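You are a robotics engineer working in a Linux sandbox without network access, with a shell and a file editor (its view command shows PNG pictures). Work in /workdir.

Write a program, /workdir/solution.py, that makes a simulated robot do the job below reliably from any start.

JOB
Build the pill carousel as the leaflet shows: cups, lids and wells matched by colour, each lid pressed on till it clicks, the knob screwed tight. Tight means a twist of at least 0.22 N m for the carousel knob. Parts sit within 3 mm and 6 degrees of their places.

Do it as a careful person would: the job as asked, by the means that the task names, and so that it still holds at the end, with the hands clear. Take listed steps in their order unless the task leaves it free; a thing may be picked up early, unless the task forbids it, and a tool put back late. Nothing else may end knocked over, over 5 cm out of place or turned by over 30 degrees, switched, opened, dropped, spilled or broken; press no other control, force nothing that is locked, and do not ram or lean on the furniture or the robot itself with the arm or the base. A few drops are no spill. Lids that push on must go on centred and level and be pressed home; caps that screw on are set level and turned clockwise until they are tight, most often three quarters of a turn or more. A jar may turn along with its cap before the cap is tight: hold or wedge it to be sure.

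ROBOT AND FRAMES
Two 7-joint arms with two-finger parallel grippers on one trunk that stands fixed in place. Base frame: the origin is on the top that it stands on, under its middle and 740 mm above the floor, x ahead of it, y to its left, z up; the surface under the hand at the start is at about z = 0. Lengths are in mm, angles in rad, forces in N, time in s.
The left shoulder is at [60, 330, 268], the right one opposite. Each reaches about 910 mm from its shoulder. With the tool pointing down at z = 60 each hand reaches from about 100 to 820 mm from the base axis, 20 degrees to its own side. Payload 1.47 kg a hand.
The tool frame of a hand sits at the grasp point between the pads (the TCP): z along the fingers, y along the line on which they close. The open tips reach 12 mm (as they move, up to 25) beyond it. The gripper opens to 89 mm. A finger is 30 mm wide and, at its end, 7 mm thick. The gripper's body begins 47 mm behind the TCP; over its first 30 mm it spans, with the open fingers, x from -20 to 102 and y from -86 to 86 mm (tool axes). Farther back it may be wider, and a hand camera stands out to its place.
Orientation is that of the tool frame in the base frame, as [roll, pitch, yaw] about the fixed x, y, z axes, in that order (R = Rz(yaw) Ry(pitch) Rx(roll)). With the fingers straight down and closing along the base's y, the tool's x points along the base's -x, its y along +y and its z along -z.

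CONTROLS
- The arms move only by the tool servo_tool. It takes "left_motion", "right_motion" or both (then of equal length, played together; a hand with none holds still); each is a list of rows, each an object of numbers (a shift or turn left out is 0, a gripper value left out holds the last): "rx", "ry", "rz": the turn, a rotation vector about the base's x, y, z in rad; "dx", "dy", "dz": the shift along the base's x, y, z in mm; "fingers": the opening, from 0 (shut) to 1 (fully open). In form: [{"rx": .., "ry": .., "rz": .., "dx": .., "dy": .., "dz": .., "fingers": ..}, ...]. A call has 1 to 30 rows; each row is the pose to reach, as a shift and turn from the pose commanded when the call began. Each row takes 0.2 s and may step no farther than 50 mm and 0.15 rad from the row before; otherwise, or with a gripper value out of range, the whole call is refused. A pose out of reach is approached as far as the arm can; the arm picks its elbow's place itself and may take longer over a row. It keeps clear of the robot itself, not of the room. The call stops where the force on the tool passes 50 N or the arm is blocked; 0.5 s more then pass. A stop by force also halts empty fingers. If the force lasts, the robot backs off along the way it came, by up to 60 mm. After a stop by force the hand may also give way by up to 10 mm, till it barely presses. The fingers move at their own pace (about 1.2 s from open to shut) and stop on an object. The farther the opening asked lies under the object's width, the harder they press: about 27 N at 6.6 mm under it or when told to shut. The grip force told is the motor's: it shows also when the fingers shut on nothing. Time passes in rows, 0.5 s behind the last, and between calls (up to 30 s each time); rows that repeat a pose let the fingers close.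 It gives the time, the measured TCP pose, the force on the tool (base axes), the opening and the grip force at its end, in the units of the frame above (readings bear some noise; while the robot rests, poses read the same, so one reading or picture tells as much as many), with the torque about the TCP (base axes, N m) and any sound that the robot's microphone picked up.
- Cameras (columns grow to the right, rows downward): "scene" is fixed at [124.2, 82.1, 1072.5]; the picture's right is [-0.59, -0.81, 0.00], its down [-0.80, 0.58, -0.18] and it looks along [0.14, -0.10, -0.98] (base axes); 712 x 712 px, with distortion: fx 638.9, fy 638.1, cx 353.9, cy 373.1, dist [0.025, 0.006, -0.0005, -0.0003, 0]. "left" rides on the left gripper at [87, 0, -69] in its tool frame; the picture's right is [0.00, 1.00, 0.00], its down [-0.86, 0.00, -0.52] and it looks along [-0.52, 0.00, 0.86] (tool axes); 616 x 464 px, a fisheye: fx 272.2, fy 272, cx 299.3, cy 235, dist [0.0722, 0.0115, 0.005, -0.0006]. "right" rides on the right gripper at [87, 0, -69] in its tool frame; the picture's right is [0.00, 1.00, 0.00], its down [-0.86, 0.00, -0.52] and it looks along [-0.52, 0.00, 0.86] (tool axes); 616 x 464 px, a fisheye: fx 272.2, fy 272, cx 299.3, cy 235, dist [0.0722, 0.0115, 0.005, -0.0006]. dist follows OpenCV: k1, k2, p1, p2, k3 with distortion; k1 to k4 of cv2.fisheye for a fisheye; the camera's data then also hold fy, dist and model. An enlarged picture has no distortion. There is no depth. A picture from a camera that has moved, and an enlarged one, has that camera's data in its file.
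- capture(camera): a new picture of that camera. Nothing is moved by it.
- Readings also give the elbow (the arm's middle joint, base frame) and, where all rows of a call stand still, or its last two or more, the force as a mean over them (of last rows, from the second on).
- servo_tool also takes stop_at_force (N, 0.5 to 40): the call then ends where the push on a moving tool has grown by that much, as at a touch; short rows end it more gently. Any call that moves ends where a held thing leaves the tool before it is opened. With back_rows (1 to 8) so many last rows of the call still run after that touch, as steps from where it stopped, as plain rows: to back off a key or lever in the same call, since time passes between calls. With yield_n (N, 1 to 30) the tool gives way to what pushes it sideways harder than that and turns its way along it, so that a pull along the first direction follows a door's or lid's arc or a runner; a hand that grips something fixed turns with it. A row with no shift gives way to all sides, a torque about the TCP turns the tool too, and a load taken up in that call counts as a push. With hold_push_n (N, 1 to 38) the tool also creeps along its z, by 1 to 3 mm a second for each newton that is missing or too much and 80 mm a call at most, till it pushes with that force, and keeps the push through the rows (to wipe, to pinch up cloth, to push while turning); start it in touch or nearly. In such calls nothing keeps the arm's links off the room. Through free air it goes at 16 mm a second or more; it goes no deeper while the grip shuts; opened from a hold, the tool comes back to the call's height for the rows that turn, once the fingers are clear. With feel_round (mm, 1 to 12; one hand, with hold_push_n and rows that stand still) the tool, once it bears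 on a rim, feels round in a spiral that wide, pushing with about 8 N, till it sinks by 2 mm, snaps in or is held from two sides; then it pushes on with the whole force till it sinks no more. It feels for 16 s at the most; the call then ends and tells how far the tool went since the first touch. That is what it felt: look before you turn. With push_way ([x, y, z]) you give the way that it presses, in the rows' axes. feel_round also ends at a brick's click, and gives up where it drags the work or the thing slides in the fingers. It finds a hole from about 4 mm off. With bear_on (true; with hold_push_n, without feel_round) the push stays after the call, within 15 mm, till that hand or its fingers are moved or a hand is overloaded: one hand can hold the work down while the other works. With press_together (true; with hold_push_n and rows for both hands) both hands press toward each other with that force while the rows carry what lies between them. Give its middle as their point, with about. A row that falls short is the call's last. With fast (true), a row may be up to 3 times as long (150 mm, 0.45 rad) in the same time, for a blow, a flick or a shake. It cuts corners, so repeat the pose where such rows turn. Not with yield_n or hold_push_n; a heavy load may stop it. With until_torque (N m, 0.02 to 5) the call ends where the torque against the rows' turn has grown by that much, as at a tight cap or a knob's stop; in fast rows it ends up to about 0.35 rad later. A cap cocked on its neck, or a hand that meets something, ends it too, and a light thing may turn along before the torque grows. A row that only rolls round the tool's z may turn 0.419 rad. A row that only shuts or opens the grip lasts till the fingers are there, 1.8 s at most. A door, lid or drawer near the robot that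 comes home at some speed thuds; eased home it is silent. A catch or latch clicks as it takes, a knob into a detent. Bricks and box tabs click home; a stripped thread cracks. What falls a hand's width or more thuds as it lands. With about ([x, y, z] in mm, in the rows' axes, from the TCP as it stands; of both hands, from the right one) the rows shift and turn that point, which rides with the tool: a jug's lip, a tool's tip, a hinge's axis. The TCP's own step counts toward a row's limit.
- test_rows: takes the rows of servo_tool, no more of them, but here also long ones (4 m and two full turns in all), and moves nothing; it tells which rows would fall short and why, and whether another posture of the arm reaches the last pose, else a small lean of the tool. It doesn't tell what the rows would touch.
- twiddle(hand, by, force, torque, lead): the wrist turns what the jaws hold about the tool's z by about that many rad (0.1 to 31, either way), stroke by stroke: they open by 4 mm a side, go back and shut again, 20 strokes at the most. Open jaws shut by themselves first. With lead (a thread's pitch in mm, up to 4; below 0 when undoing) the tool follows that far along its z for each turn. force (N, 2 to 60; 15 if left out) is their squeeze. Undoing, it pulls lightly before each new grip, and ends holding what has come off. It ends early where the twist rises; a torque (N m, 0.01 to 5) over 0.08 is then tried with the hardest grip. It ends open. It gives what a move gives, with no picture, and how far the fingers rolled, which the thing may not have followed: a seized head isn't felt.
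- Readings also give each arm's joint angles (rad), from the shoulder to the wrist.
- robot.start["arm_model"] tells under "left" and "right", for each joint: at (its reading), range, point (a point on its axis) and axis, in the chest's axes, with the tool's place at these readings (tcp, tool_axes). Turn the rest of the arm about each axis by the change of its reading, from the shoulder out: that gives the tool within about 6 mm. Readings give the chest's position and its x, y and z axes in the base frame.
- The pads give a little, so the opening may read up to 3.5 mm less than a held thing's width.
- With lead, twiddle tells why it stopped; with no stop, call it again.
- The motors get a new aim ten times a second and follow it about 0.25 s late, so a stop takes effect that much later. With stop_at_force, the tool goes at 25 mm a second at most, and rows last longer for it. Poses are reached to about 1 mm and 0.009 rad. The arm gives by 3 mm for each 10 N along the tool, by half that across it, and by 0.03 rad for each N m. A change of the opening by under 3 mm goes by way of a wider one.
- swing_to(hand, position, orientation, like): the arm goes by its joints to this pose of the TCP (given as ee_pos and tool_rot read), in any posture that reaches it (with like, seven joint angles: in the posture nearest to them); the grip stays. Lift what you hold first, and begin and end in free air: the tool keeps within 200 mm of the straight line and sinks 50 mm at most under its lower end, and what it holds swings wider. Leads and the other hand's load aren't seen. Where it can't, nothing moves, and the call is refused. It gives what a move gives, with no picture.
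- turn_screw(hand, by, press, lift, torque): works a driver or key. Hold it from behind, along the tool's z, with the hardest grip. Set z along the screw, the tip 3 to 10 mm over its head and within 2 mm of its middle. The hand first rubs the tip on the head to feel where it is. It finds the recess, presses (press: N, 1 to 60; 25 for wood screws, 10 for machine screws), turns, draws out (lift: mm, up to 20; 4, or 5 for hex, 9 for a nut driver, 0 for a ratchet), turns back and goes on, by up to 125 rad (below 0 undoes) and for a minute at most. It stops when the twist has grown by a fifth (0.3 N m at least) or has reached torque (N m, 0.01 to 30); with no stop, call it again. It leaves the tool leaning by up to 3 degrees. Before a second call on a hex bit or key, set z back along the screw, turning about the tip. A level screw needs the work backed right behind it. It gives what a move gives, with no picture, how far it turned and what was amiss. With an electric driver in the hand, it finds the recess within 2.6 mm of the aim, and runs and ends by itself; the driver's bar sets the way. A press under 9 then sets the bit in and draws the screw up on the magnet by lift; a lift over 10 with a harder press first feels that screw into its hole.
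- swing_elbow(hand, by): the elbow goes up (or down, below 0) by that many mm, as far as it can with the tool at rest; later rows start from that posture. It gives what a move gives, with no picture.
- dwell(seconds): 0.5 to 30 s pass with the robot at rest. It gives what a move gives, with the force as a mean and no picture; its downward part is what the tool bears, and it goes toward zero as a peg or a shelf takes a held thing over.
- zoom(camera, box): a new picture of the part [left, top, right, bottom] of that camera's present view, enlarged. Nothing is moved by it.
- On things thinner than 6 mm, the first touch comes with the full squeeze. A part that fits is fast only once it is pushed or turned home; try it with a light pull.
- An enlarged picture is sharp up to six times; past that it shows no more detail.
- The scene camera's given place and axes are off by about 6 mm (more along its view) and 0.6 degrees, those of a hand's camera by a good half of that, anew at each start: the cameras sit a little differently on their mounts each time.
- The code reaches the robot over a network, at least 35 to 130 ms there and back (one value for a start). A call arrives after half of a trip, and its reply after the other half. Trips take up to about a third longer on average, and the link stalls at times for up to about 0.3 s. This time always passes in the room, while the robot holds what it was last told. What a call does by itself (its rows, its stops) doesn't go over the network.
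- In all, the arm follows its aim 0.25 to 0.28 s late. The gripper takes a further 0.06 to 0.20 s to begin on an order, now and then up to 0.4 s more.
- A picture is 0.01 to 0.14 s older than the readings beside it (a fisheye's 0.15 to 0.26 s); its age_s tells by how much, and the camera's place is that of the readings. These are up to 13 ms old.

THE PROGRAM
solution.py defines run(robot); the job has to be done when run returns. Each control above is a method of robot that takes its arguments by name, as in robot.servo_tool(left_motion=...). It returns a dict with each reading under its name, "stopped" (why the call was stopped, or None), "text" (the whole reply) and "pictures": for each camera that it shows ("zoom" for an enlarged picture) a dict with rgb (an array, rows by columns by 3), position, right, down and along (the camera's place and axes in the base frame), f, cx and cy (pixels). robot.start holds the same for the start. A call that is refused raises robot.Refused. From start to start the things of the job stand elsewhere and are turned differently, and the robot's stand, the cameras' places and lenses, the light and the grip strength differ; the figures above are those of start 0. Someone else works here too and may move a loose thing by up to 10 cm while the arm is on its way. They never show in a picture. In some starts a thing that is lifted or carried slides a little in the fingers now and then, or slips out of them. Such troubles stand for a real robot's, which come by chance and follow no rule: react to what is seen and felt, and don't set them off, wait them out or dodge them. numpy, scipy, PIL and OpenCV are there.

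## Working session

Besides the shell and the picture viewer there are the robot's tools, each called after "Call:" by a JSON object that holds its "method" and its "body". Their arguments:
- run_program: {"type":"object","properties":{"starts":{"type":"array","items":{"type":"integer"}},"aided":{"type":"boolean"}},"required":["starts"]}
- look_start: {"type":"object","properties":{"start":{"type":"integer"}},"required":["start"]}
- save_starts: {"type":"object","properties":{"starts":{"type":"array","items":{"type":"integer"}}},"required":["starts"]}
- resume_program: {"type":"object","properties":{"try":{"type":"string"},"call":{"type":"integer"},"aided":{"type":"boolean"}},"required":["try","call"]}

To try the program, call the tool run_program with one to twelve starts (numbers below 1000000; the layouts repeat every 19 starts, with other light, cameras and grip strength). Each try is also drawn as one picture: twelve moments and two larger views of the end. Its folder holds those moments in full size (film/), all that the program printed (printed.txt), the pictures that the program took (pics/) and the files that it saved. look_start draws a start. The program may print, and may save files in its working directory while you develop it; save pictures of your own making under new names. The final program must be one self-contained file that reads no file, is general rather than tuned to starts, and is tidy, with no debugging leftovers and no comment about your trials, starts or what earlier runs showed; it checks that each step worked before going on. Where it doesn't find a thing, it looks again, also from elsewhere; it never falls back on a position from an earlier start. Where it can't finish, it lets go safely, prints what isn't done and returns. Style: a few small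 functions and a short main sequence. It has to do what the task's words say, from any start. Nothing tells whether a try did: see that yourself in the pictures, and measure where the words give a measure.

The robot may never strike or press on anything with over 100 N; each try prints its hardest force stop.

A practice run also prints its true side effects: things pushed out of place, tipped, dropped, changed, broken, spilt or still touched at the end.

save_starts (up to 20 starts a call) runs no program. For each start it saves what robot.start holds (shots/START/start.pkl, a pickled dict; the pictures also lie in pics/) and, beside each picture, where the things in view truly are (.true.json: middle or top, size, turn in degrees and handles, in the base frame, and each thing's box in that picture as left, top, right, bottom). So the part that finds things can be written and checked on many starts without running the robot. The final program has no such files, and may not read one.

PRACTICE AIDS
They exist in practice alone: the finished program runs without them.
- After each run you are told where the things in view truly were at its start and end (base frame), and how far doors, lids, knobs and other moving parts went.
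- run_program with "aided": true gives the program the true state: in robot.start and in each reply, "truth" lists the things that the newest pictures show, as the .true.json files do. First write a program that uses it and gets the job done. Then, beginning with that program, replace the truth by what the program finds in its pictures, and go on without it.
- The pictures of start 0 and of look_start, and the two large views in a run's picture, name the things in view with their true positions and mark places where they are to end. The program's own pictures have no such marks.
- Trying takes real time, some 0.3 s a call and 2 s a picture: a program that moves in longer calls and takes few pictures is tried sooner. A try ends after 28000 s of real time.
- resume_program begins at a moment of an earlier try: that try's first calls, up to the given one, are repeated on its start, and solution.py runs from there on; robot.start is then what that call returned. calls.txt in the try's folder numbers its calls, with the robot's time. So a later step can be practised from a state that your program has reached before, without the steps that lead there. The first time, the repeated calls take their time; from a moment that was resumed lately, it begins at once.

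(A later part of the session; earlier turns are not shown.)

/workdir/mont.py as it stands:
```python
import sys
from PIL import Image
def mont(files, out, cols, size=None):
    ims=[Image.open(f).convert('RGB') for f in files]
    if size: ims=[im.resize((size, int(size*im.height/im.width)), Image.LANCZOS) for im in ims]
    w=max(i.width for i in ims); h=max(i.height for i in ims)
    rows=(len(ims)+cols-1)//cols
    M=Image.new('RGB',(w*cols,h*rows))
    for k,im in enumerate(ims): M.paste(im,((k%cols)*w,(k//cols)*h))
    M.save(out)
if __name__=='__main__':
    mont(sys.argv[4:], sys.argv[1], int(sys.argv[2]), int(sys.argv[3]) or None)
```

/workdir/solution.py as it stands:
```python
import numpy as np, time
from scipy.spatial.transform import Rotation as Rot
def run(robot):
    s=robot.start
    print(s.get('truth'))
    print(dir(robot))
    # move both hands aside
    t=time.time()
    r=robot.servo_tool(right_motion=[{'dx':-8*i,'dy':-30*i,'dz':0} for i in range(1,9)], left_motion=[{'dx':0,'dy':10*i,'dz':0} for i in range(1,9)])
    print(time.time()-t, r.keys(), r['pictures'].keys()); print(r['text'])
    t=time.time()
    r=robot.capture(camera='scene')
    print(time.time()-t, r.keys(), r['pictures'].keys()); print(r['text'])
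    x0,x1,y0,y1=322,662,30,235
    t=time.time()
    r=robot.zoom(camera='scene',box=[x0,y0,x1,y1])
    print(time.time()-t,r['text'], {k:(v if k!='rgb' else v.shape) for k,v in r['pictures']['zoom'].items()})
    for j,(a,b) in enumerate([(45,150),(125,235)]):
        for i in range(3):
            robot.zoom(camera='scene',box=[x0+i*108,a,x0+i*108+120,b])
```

Call:
{"method": "run_program", "body": {"starts": [11], "aided": true}}

```text
start 11: the program ran to its end; ended at 2 s after 9 calls; force stops 0; side effects: none; picture: runs/002_start11/film.png
truly, at the start (base frame, mm): carousel base middle [351.0, 34.0, 50.0], turned -92.0 degrees; red pill cup middle [237.0, 373.0, 21.0], turned 60.0 degrees; orange pill cup middle [330.0, 321.0, 21.0], turned -114.0 degrees; yellow pill cup middle [202.0, 117.0, 21.0], turned -60.0 degrees; green pill cup middle [384.0, 228.0, 21.0], turned -127.0 degrees; blue pill cup middle [410.0, 290.0, 21.0], turned 76.0 degrees; purple pill cup middle [191.0, 235.0, 21.0], turned 37.0 degrees; pink pill cup middle [393.0, 366.0, 21.0], turned 87.0 degrees; grey pill cup middle [285.0, 197.0, 21.0], turned 134.0 degrees; spacer sleeve middle [519.0, 60.0, 26.0], turned 109.0 degrees; carousel cover middle [560.0, 301.0, 13.0], turned -100.0 degrees; red cup lid middle [352.0, -127.0, 7.0], turned 114.0 degrees; orange cup lid middle [336.0, -306.0, 7.0], turned -99.0 degrees; yellow cup lid middle [519.0, -173.0, 7.0], turned 89.0 degrees; green cup lid middle [192.0, -19.0, 7.0], turned -117.0 degrees; blue cup lid middle [256.0, -268.0, 7.0], turned -124.0 degrees
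truly, at the end (base frame, mm): carousel base middle [351.0, 34.0, 50.0], turned -92.0 degrees; red pill cup middle [237.0, 373.0, 21.0], turned 60.0 degrees; orange pill cup middle [330.0, 321.0, 21.0], turned -114.0 degrees; yellow pill cup middle [202.0, 117.0, 21.0], turned -60.0 degrees; green pill cup middle [384.0, 228.0, 21.0], turned -127.0 degrees; blue pill cup middle [410.0, 290.0, 21.0], turned 76.0 degrees; purple pill cup middle [191.0, 235.0, 21.0], turned 37.0 degrees; pink pill cup middle [393.0, 366.0, 21.0], turned 87.0 degrees; grey pill cup middle [285.0, 197.0, 21.0], turned 134.0 degrees; spacer sleeve middle [519.0, 60.0, 26.0], turned 109.0 degrees; carousel cover middle [560.0, 301.0, 13.0], turned -100.0 degrees; red cup lid middle [352.0, -127.0, 7.0], turned 114.0 degrees; orange cup lid middle [336.0, -306.0, 7.0], turned -99.0 degrees; yellow cup lid middle [519.0, -173.0, 7.0], turned 89.0 degrees; green cup lid middle [192.0, -19.0, 7.0], turned -117.0 degrees; blue cup lid middle [256.0, -268.0, 7.0], turned -124.0 degrees
ibute__', '__getstate__', '__gt__', '__hash__', '__init__', '__init_subclass__', '__le__', '__lt__', '__module__', '__ne__', '__new__', '__reduce__', '__reduce_ex__', '__repr__', '__setattr__', '__sizeof__', '__static_attributes__', '__str__', '__subclasshook__', '__weakref__', '_answer', '_n', 'start']
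0.5389039516448975 dict_keys(['stopped', 'text', 'time', 'left_ee_pos', 'left_tool_rot', 'left_wrist_force', 'left_wrist_torque', 'left_finger_gap', 'left_grasp_force', 'left_joint angles', 'left_elbow', 'right_ee_pos', 'right_tool_rot', 'right_wrist_force', 'right_wrist_torque', 'right_finger_gap', 'right_grasp_force', 'right_joint angles', 'right_elbow', "left joints allow a turn about the tool's z of", "right joints allow a turn about the tool's z of", 'the right forearm leant on something, up to 149 N', 'chest position', 'chest axes', 'hardest press of base, trunk or arm so far', 'stops so far', 'stopped in row 4 (right hand)', 'truth', 'pictures']) dict_keys([])
time: 1.2
left_ee_pos: [372.9, 137.7, 321.0]
left_tool_rot: [3.141, 0.0, -3.14]
left_wrist_force: [0.2, 0.8, -0.2]
left_wrist_torque: [-0.08, 0.02, 0.05]
left_finger_gap: 88.8
left_grasp_force: 0.1
left_joint angles: [1.093, -0.428, -0.438, 2.145, -0.18, 1.391, -2.417]
left_elbow: [44.4, 410.4, 553.5]
right_ee_pos: [352.5, -187.8, 331.4]
right_tool_rot: [-3.129, 0.001, -3.13]
right_wrist_force: [0.2, 0.8, 0.6]
right_wrist_torque: [0.01, -0.03, 0.02]
right_finger_gap: 88.9
right_grasp_force: 0.0
right_joint angles: [0.99, -0.571, -0.389, 2.218, -0.218, 1.468, -2.473]
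right_elbow: [13.5, -438.3, 540.2]
left joints allow a turn about the tool's z of: [1.745, -5.76]
right joints allow a turn about the tool's z of: [6.283, -1.745]
the right forearm leant on something, up to 149 N
chest position: [0.2, -0.1, 268.1]
chest axes: [[1.0, -0.0001, 0.0], [0.0001, 1.0, -0.0002], [0.0, 0.0002, 1.0]]
hardest press of base, trunk or arm so far: 137 N
stops so far: 1
stopped in row 4 (right hand): the arm was blocked (forearm on something outside); the commanded pose is now the measured one
0.9074916839599609 dict_keys(['stopped', 'text', 'taken', 'truth', 'pictures']) dict_keys(['scene'])
taken
0.6242096424102783 2.10 times; it has an f, cx and cy of its own {'position': array([  12.8,   -4.9, 1388.2]), 'right': array([ 0.0613, -0.9981,  0.    ]), 'down': array([-0.9699, -0.0596, -0.2362]), 'along': array([ 0.2358,  0.0145, -0.9717]), 'f': 2078.5, 'cx': 66.9, 'cy': 786.7, 'age_s': 0.042, 'rgb': (712, 712, 3)}
```

```bash
cd /workdir; ls -R runs/002_start11 | head -60; cat runs/002_start11/calls.txt; head -c 3000 runs/002_start11/printed.txt
```

```text
runs/002_start11:
calls.txt
film
film.png
pics
printed.txt
solution.py

runs/002_start11/film:
00_0s.png
01_0s.png
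02_0s.png
03_1s.png
04_1s.png
05_1s.png
06_1s.png
07_1s.png
08_1s.png
09_2s.png
10_2s.png
11_2s.png

runs/002_start11/pics:
000_left.json
000_left.png
000_right.json
000_right.png
000_scene.json
000_scene.png
002_scene.json
002_scene.png
003_zoom.json
003_zoom.png
004_zoom.json
004_zoom.png
005_zoom.json
005_zoom.png
006_zoom.json
006_zoom.png
007_zoom.json
007_zoom.png
008_zoom.json
008_zoom.png
009_zoom.json
009_zoom.png
1 1.2 s servo_tool
2 1.4 s capture
3 1.5 s zoom
4 1.6 s zoom
5 1.8 s zoom
6 1.9 s zoom
7 2.0 s zoom
8 2.1 s zoom
9 2.3 s zoom
[{'name': 'carousel base', 'centre': [351.0, 34.0, 50.0], 'size': [212.0, 212.0, 100.0], 'yaw': -92.0, 'tilt': 0, 'foot_top_z': [0.0, 100.0]}, {'name': 'red pill cup', 'centre': [237.0, 373.0, 21.0], 'size': [34.0, 34.0, 42.0], 'yaw': 60.0, 'tilt': 0, 'foot_top_z': [0.0, 42.0]}, {'name': 'orange pill cup', 'centre': [330.0, 321.0, 21.0], 'size': [34.0, 34.0, 42.0], 'yaw': -114.0, 'tilt': 0, 'foot_top_z': [0.0, 42.0]}, {'name': 'yellow pill cup', 'centre': [202.0, 117.0, 21.0], 'size': [34.0, 34.0, 42.0], 'yaw': -60.0, 'tilt': 0, 'foot_top_z': [0.0, 42.0]}, {'name': 'green pill cup', 'centre': [384.0, 228.0, 21.0], 'size': [34.0, 34.0, 42.0], 'yaw': -127.0, 'tilt': 0, 'foot_top_z': [0.0, 42.0]}, {'name': 'blue pill cup', 'centre': [410.0, 290.0, 21.0], 'size': [34.0, 34.0, 42.0], 'yaw': 76.0, 'tilt': 0, 'foot_top_z': [0.0, 42.0]}, {'name': 'purple pill cup', 'centre': [191.0, 235.0, 21.0], 'size': [34.0, 34.0, 42.0], 'yaw': 37.0, 'tilt': 0, 'foot_top_z': [0.0, 42.0]}, {'name': 'pink pill cup', 'centre': [393.0, 366.0, 21.0], 'size': [34.0, 34.0, 42.0], 'yaw': 87.0, 'tilt': 0, 'foot_top_z': [0.0, 42.0]}, {'name': 'grey pill cup', 'centre': [285.0, 197.0, 21.0], 'size': [34.0, 34.0, 42.0], 'yaw': 134.0, 'tilt': 0, 'foot_top_z': [0.0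, 42.0]}, {'name': 'spacer sleeve', 'centre': [519.0, 60.0, 26.0], 'size': [24.0, 24.0, 52.0], 'yaw': 109.0, 'tilt': 0, 'foot_top_z': [0.0, 52.0]}, {'name': 'carousel cover', 'centre': [560.0, 301.0, 13.0], 'size': [184.0, 184.0, 25.0], 'yaw': -100.0, 'tilt': 0, 'foot_top_z': [0.0, 25.0]}, {'name': 'red cup lid', 'centre': [352.0, -127.0, 7.0], 'size': [41.0, 41.0, 13.0], 'yaw': 114.0, 'tilt': 0, 'foot_top_z': [0.0, 13.0]}, {'name': 'orange cup lid', 'centre': [336.0, -306.0, 7.0], 'size': [41.0, 41.0, 13.0], 'yaw': -99.0, 'tilt': 0, 'foot_top_z': [0.0, 13.0]}, {'name': 'yellow cup lid', 'centre': [519.0, -173.0, 7.0], 'size': [41.0, 41.0, 13.0], 'yaw': 89.0, 'tilt': 0, 'foot_top_z': [0.0, 13.0]}, {'name': 'green cup lid', 'centre': [192.0, -19.0, 7.0], 'size': [41.0, 41.0, 13.0], 'yaw': -117.0, 'tilt': 0, 'foot_top_z': [0.0, 13.0]}, {'name': 'blue cup lid', 'centre': [256.0, -268.0, 7.0], 'size': [41.0, 41.0, 13.0], 'yaw': -124.0, 'tilt': 0, 'foot_top_z': [0.0, 13.0]}]
['Refused', '__class__', '__delattr__', '__dict__', '__dir__', '__doc__', '__eq__', '__firstlineno__', '__format__', '__ge__', '__getattr__', '__getattribute__', '__getstate__', '__gt__', '__hash__', '__init__', '__init_subclass__', '__le__', '__lt__', '__module__', '__ne__', '__new__', '__reduce__', '__reduce_ex__', '__repr__', '__setattr__', '__sizeof__', '__static_attributes__', '__str__', '__subclasshook__', '__weakref__', '_answer', '_n', 'start']
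0.5389039516448975 dict_keys(['stopped', 'text', 'time', 'left_ee_pos', 'left_tool_rot', 'left_wrist_force', 'left_wrist_torque', 'left_finger_gap', 'left_grasp_force', 'left_joint angles', 'left_elbow', 'right_ee_pos', 'right_tool_rot', 'right_wrist_force', 'right_wrist_torque', 'right_finger_gap', 'right_g
```

View /workdir/runs/002_start11/film.png

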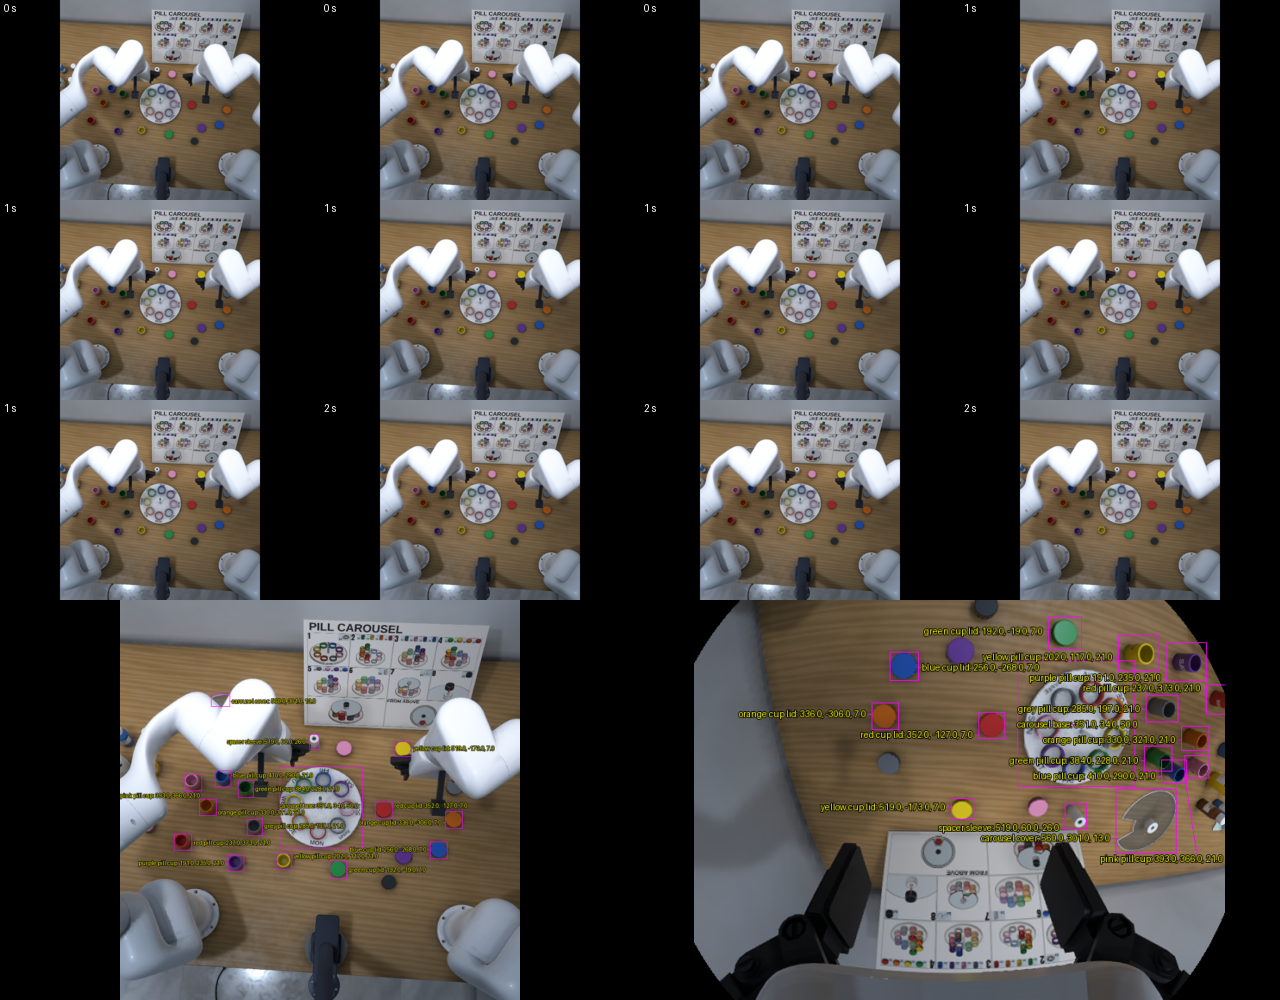

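View /workdir/runs/002_start11/pics/003_zoom.png

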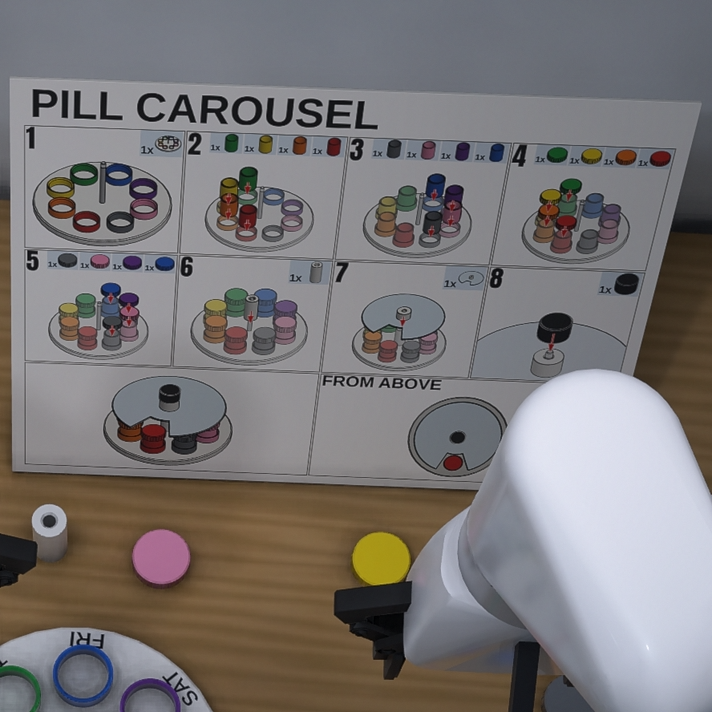

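```bash
cd /workdir; python3 mont.py v/m.png 3 0 runs/002_start11/pics/00[4-9]_zoom.png
```

```text
(no output)
```

View /workdir/v/m.png

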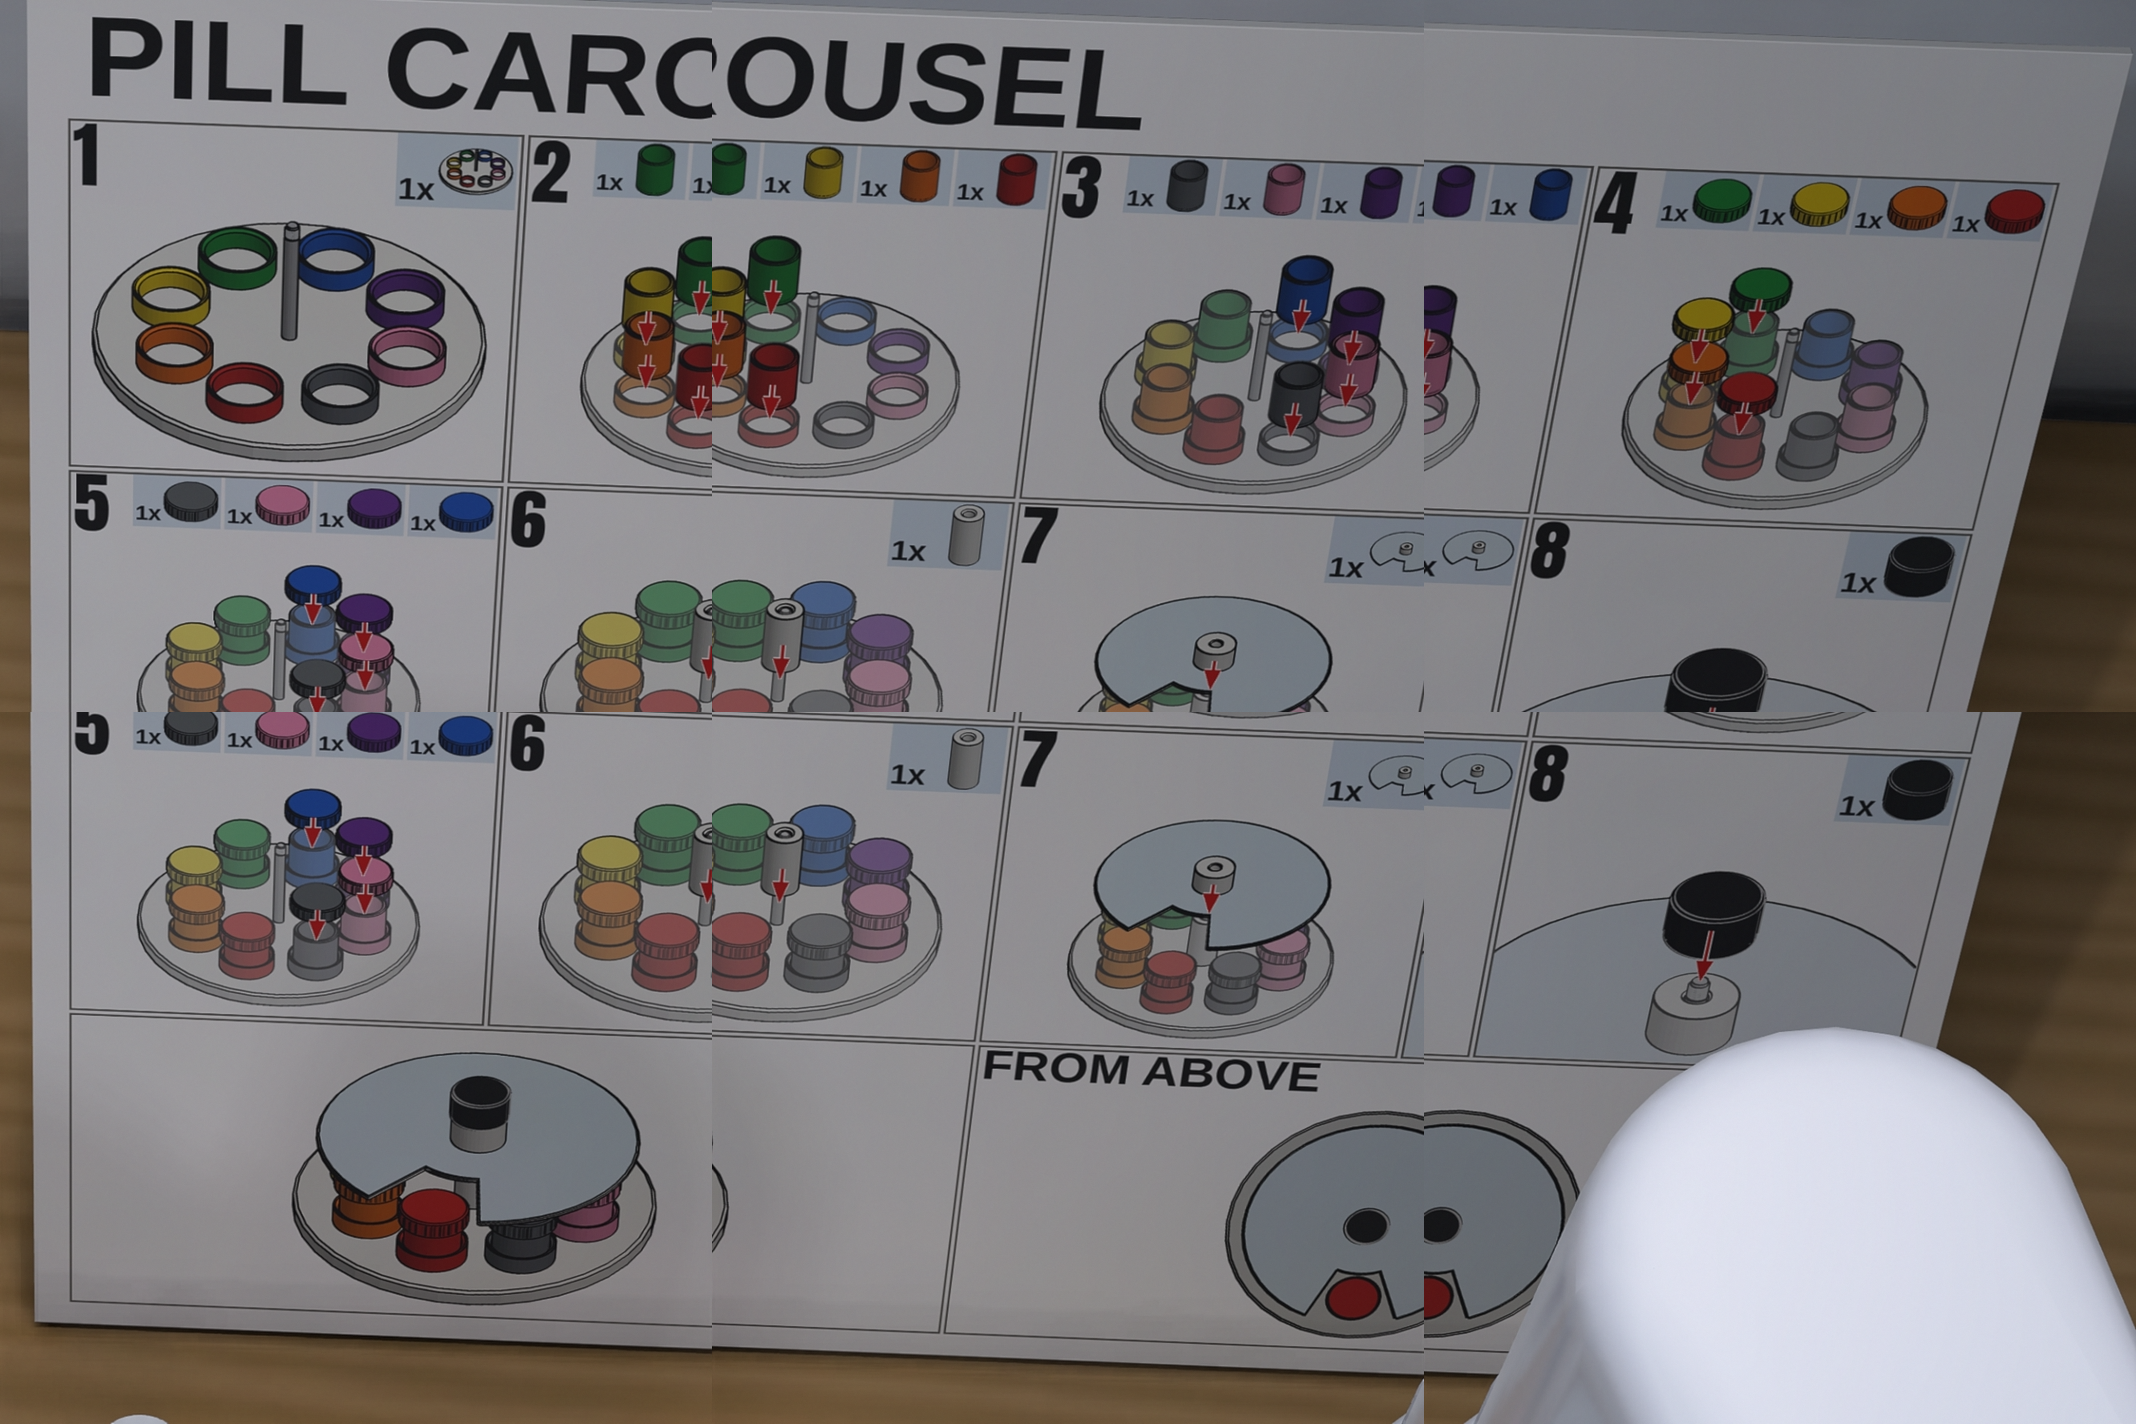

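```bash
cd /workdir; cat > geo.py <<'EOF'
import numpy as np, cv2, pickle, json, glob
from PIL import Image
def project(cam, P):
    P=np.asarray(P,float); d=P-np.asarray(cam['position'])
    x=d@np.asarray(cam['right']); y=d@np.asarray(cam['down']); z=d@np.asarray(cam['along'])
    m=cam.get('model'); k=cam.get('dist')
    if m=='fisheye':
        r=np.hypot(x,y)+1e-9; t=np.arctan2(r,z); t2=t*t
        s=t*(1+t2*(k[0]+t2*(k[1]+t2*(k[2]+t2*k[3]))))/r
        u,v=x*s,y*s
    else:
        z=np.maximum(z,1e-3); u,v=x/z,y/z
        if k is not None:
            r2=np.minimum(u*u+v*v,4); g=1+r2*(k[0]+r2*(k[1]+r2*k[4]))
            u,v=u*g+2*k[2]*u*v+k[3]*(r2+2*u*u), v*g+k[2]*(r2+2*v*v)+2*k[3]*u*v
    return np.stack([cam['cx']+cam['f']*u, cam['cy']+cam.get('fy',cam['f'])*v],-1)
def top(cam,z,x0,x1,y0,y1,res):
    xs=np.arange(x1,x0,-res); ys=np.arange(y1,y0,-res)
    X,Y=np.meshgrid(xs,ys,indexing='ij')
    uv=project(cam,np.stack([X,Y,np.full_like(X,z)],-1)).astype(np.float32)
    return cv2.remap(np.ascontiguousarray(cam['rgb']),uv[...,0],uv[...,1],cv2.INTER_CUBIC)
def load(path):
    c=json.load(open(path[:-4]+'.json')); c['rgb']=np.array(Image.open(path).convert('RGB')); return c
def start(s): return pickle.load(open(f'shots/{s}/start.pkl','rb'))
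def truth(s):
    T={}
    for f in glob.glob(f'shots/{s}/pics/*.true.json'):
        for t in json.load(open(f))['things']: T[t['name']]=t
    return T
EOF
python3 - <<'EOF'
from geo import *
ims=[]
for s in (11,7,17,1):
    st=start(s); row=[]
    for c in ('scene','right'):
        im=top(st['pictures'][c],0.,-200,900,-1000,800,2.).copy()
        for y in range(-1000,800,100):
            u=int((800-y)/2); cv2.line(im,(u,0),(u,12),(255,255,0),1); cv2.putText(im,str(y),(u-15,24),0,0.35,(255,255,0))
        for x in range(-200,900,100):
            v=int((900-x)/2); cv2.line(im,(0,v),(12,v),(255,255,0),1); cv2.putText(im,str(x),(14,v+4),0,0.35,(255,255,0))
        row.append(im)
    ims.append(np.hstack(row))
Image.fromarray(np.vstack(ims)).save('v/m.png')
EOF
```

```text
(no output)
```

View /workdir/v/m.png

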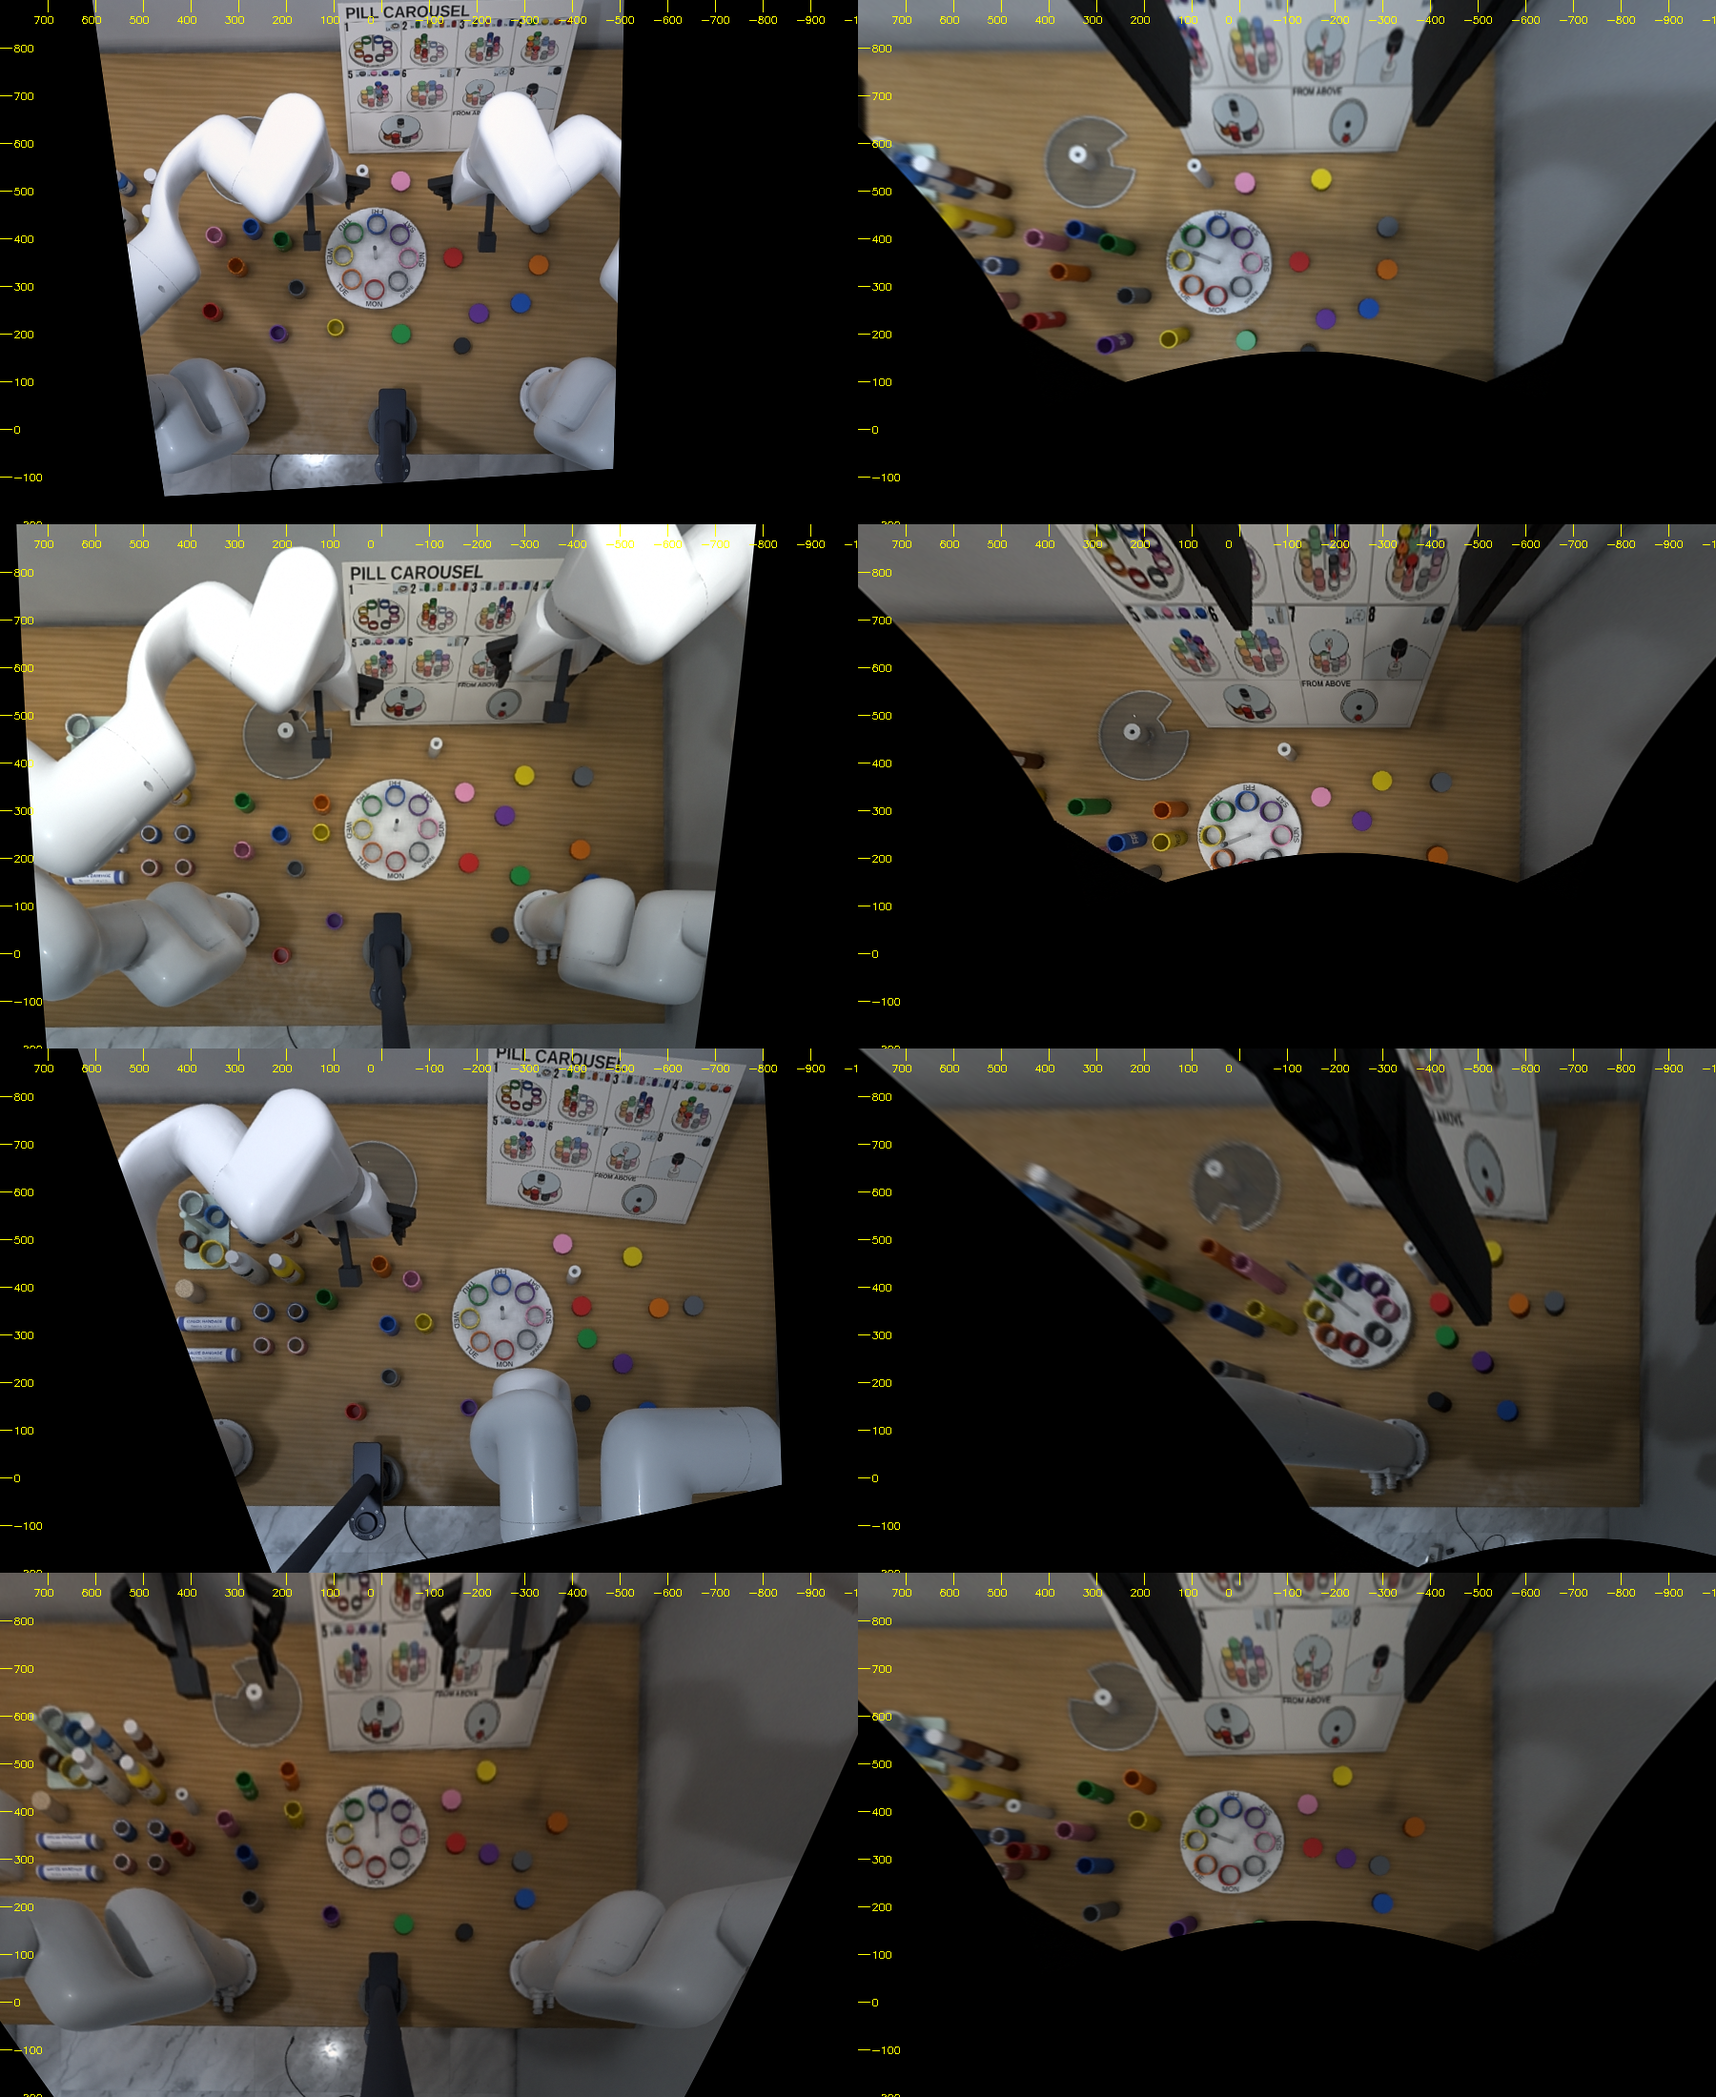

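```bash
cd /workdir; cat > lib.py <<'EOF'
import numpy as np, time, pickle
from scipy.spatial.transform import Rotation as Rot
np.set_printoptions(precision=2, suppress=True, linewidth=200)
def down(yaw, tilt=0.):
    return (Rot.from_euler('z',yaw)*Rot.from_euler('y',np.pi)*Rot.from_euler('y',tilt))
class B:
    def __init__(s,robot): s.robot=robot; s.r=robot.start
    def call(s,name,**k):
        r=getattr(s.robot,name)(**k)
        if 'time' in r: s.r=r
        return r
    def pos(s,h): return np.array(s.r[h+'_ee_pos'])
    def rot(s,h): return Rot.from_euler('xyz',s.r[h+'_tool_rot'])
    def show(s,h,tag=''):
        r=s.r
        extra=[l for l in r['text'].split('\n') if not l.startswith(('left_','right_','time','chest','left joints','right joints','hardest','stops so'))]
        print(tag,r['time'],h,s.pos(h),np.round(r[h+'_tool_rot'],3).tolist(),'q',np.array(r[h+'_joint angles']),'el',r[h+'_elbow'],'F',r[h+'_wrist_force'],'T',r[h+'_wrist_torque'],'gap',r[h+'_finger_gap'],r[h+'_grasp_force'],extra)
    def move(s,h,p=None,R=None,f=None,step=40,hold=0,tag='',**k):
        d=np.zeros(3) if p is None else np.array(p,float)-s.pos(h)
        w=np.zeros(3) if R is None else (R*s.rot(h).inv()).as_rotvec()
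        n=int(max(1,np.ceil(np.linalg.norm(d)/step),np.ceil(np.linalg.norm(w)/0.14)))
        rows=[]
        for i in list(range(1,n+1))+[n]*hold:
            row=dict(zip(('dx','dy','dz','rx','ry','rz'),(np.r_[d,w]*i/n).tolist()))
            if f is not None: row['fingers']=f/89.
            rows.append(row)
        r=s.call('servo_tool',**{h+'_motion':rows},**k); s.show(h,tag); return r
EOF
cat > exp.py <<'EOF'
def run(robot):
    b=B(robot)
    b.show('right'); b.show('left')
    b.move('left',[350,300,250],down(0))
    b.move('right',[300,-600,250],down(0))
    for p in ([330,-330,200],[330,-330,80],[330,-100,150],[330,50,120],[330,-100,150],[220,-330,120],[450,-330,150],[330,-330,200],[330,-330,200]):
        b.move('right',p,down(0))
    for y in (1.2,0,-1.2,0): b.move('right',None,down(y))
    r=b.call('swing_elbow',hand='right',by=50); b.show('right','up')
    b.move('right',[330,-200,200])
    b.move('right',[330,-330,200])
    r=b.call('swing_elbow',hand='right',by=-30); b.show('right','down')
    b.move('right',[330,-200,200])
    b.move('right',[330,-330,200])
    print(b.call('test_rows',right_motion=[{'dx':700}])['text'])
    print(b.call('test_rows',right_motion=[{'dx':100},{'rz':3},{'rz':-3}]))
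EOF
cat lib.py exp.py > solution.py
```

```text
(no output)
```

Call:
{"method": "run_program", "body": {"starts": [17], "aided": true}}

```text
start 17: the program ran to its end; ended at 40 s after 23 calls; force stops 0; side effects: none; picture: runs/003_start17/film.png
truly, at the start (base frame, mm): carousel base middle [333.0, -258.0, 50.0], turned -88.0 degrees; red pill cup middle [137.0, 45.0, 21.0], turned -140.0 degrees; orange pill cup middle [437.0, -8.0, 21.0], turned 138.0 degrees; yellow pill cup middle [319.0, -97.0, 21.0], turned -85.0 degrees; green pill cup middle [370.0, 106.0, 21.0], turned -137.0 degrees; blue pill cup middle [315.0, -24.0, 21.0], turned -141.0 degrees; purple pill cup middle [145.0, -189.0, 21.0], turned -121.0 degrees; pink pill cup middle [407.0, -72.0, 21.0], turned -179.0 degrees; grey pill cup middle [208.0, -27.0, 21.0], turned -26.0 degrees; spacer sleeve middle [419.0, -404.0, 26.0], turned 54.0 degrees; carousel cover middle [616.0, 16.0, 13.0], turned 145.0 degrees; red cup lid middle [360.0, -423.0, 7.0], turned -102.0 degrees; orange cup lid middle [356.0, -585.0, 7.0], turned -71.0 degrees; yellow cup lid middle [463.0, -529.0, 7.0], turned 107.0 degrees; green cup lid middle [292.0, -435.0, 7.0], turned 155.0 degrees; blue cup lid middle [139.0, -561.0, 7.0], turned -153.0 degrees
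truly, at the end (base frame, mm): carousel base middle [337.0, -197.0, 50.0], turned -84.0 degrees; red pill cup middle [137.0, 45.0, 21.0], turned -140.0 degrees; orange pill cup middle [437.0, -8.0, 21.0], turned 138.0 degrees; yellow pill cup middle [316.0, -75.0, 21.0], turned -86.0 degrees; green pill cup middle [370.0, 106.0, 21.0], turned -137.0 degrees; blue pill cup middle [315.0, -24.0, 21.0], turned -141.0 degrees; purple pill cup middle [145.0, -189.0, 21.0], turned -121.0 degrees; pink pill cup middle [407.0, -72.0, 21.0], turned -179.0 degrees; grey pill cup middle [208.0, -27.0, 21.0], turned -26.0 degrees; spacer sleeve middle [419.0, -404.0, 26.0], turned 54.0 degrees; carousel cover middle [616.0, 16.0, 13.0], turned 145.0 degrees; red cup lid middle [360.0, -423.0, 7.0], turned -102.0 degrees; orange cup lid middle [356.0, -585.0, 7.0], turned -71.0 degrees; yellow cup lid middle [463.0, -529.0, 7.0], turned 107.0 degrees; green cup lid middle [292.0, -435.0, 7.0], turned 155.0 degrees; blue cup lid middle [139.0, -561.0, 7.0], turned -153.0 degrees
ad; another posture of the arm reaches the last pose)', 'right hand would fall short': 'row 3 (row 3: joint 2, 7 at its end (1 is at the shoulder); short by 1.0 mm and 1.798 rad; another posture of the arm reaches the last pose)', 'truth': [{'name': 'carousel base', 'centre': [337.0, -197.0, 50.0], 'size': [212.0, 212.0, 100.0], 'yaw': -84.0, 'tilt': 0, 'foot_top_z': [0.0, 100.0]}, {'name': 'red pill cup', 'centre': [137.0, 45.0, 21.0], 'size': [34.0, 34.0, 42.0], 'yaw': -140.0, 'tilt': 0, 'foot_top_z': [0.0, 42.0]}, {'name': 'orange pill cup', 'centre': [437.0, -8.0, 21.0], 'size': [34.0, 34.0, 42.0], 'yaw': 138.0, 'tilt': 0, 'foot_top_z': [0.0, 42.0]}, {'name': 'yellow pill cup', 'centre': [316.0, -75.0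, 21.0], 'size': [34.0, 34.0, 42.0], 'yaw': -86.0, 'tilt': 0, 'foot_top_z': [0.0, 42.0]}, {'name': 'green pill cup', 'centre': [370.0, 106.0, 21.0], 'size': [34.0, 34.0, 42.0], 'yaw': -137.0, 'tilt': 0, 'foot_top_z': [0.0, 42.0]}, {'name': 'blue pill cup', 'centre': [315.0, -24.0, 21.0], 'size': [34.0, 34.0, 42.0], 'yaw': -141.0, 'tilt': 0, 'foot_top_z': [0.0, 42.0]}, {'name': 'purple pill cup', 'centre': [145.0, -189.0, 21.0], 'size': [34.0, 34.0, 42.0], 'yaw': -121.0, 'tilt': 0, 'foot_top_z': [0.0, 42.0]}, {'name': 'pink pill cup', 'centre': [407.0, -72.0, 21.0], 'size': [34.0, 34.0, 42.0], 'yaw': -179.0, 'tilt': 0, 'foot_top_z': [0.0, 42.0]}, {'name': 'grey pill cup', 'centre': [208.0, -27.0, 21.0], 'size': [34.0, 34.0, 42.0], 'yaw': -26.0, 'tilt': 0, 'foot_top_z': [0.0, 42.0]}, {'name': 'spacer sleeve', 'centre': [419.0, -404.0, 26.0], 'size': [24.0, 24.0, 52.0], 'yaw': 54.0, 'tilt': 0, 'foot_top_z': [0.0, 52.0]}, {'name': 'carousel cover', 'centre': [616.0, 16.0, 13.0], 'size': [184.0, 184.0, 25.0], 'yaw': 145.0, 'tilt': 0, 'foot_top_z': [0.0, 25.0]}, {'name': 'red cup lid', 'centre': [360.0, -423.0, 7.0], 'size': [41.0, 41.0, 13.0], 'yaw': -102.0, 'tilt': 0, 'foot_top_z': [0.0, 13.0]}, {'name': 'orange cup lid', 'centre': [356.0, -585.0, 7.0], 'size': [41.0, 41.0, 13.0], 'yaw': -71.0, 'tilt': 0, 'foot_top_z': [0.0, 13.0]}, {'name': 'yellow cup lid', 'centre': [463.0, -529.0, 7.0], 'size': [41.0, 41.0, 13.0], 'yaw': 107.0, 'tilt': 0, 'foot_top_z': [0.0, 13.0]}, {'name': 'green cup lid', 'centre': [292.0, -435.0, 7.0], 'size': [41.0, 41.0, 13.0], 'yaw': 155.0, 'tilt': 0, 'foot_top_z': [0.0, 13.0]}, {'name': 'blue cup lid', 'centre': [139.0, -561.0, 7.0], 'size': [41.0, 41.0, 13.0], 'yaw': -153.0, 'tilt': 0, 'foot_top_z': [0.0, 13.0]}], 'pictures': {}}
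```

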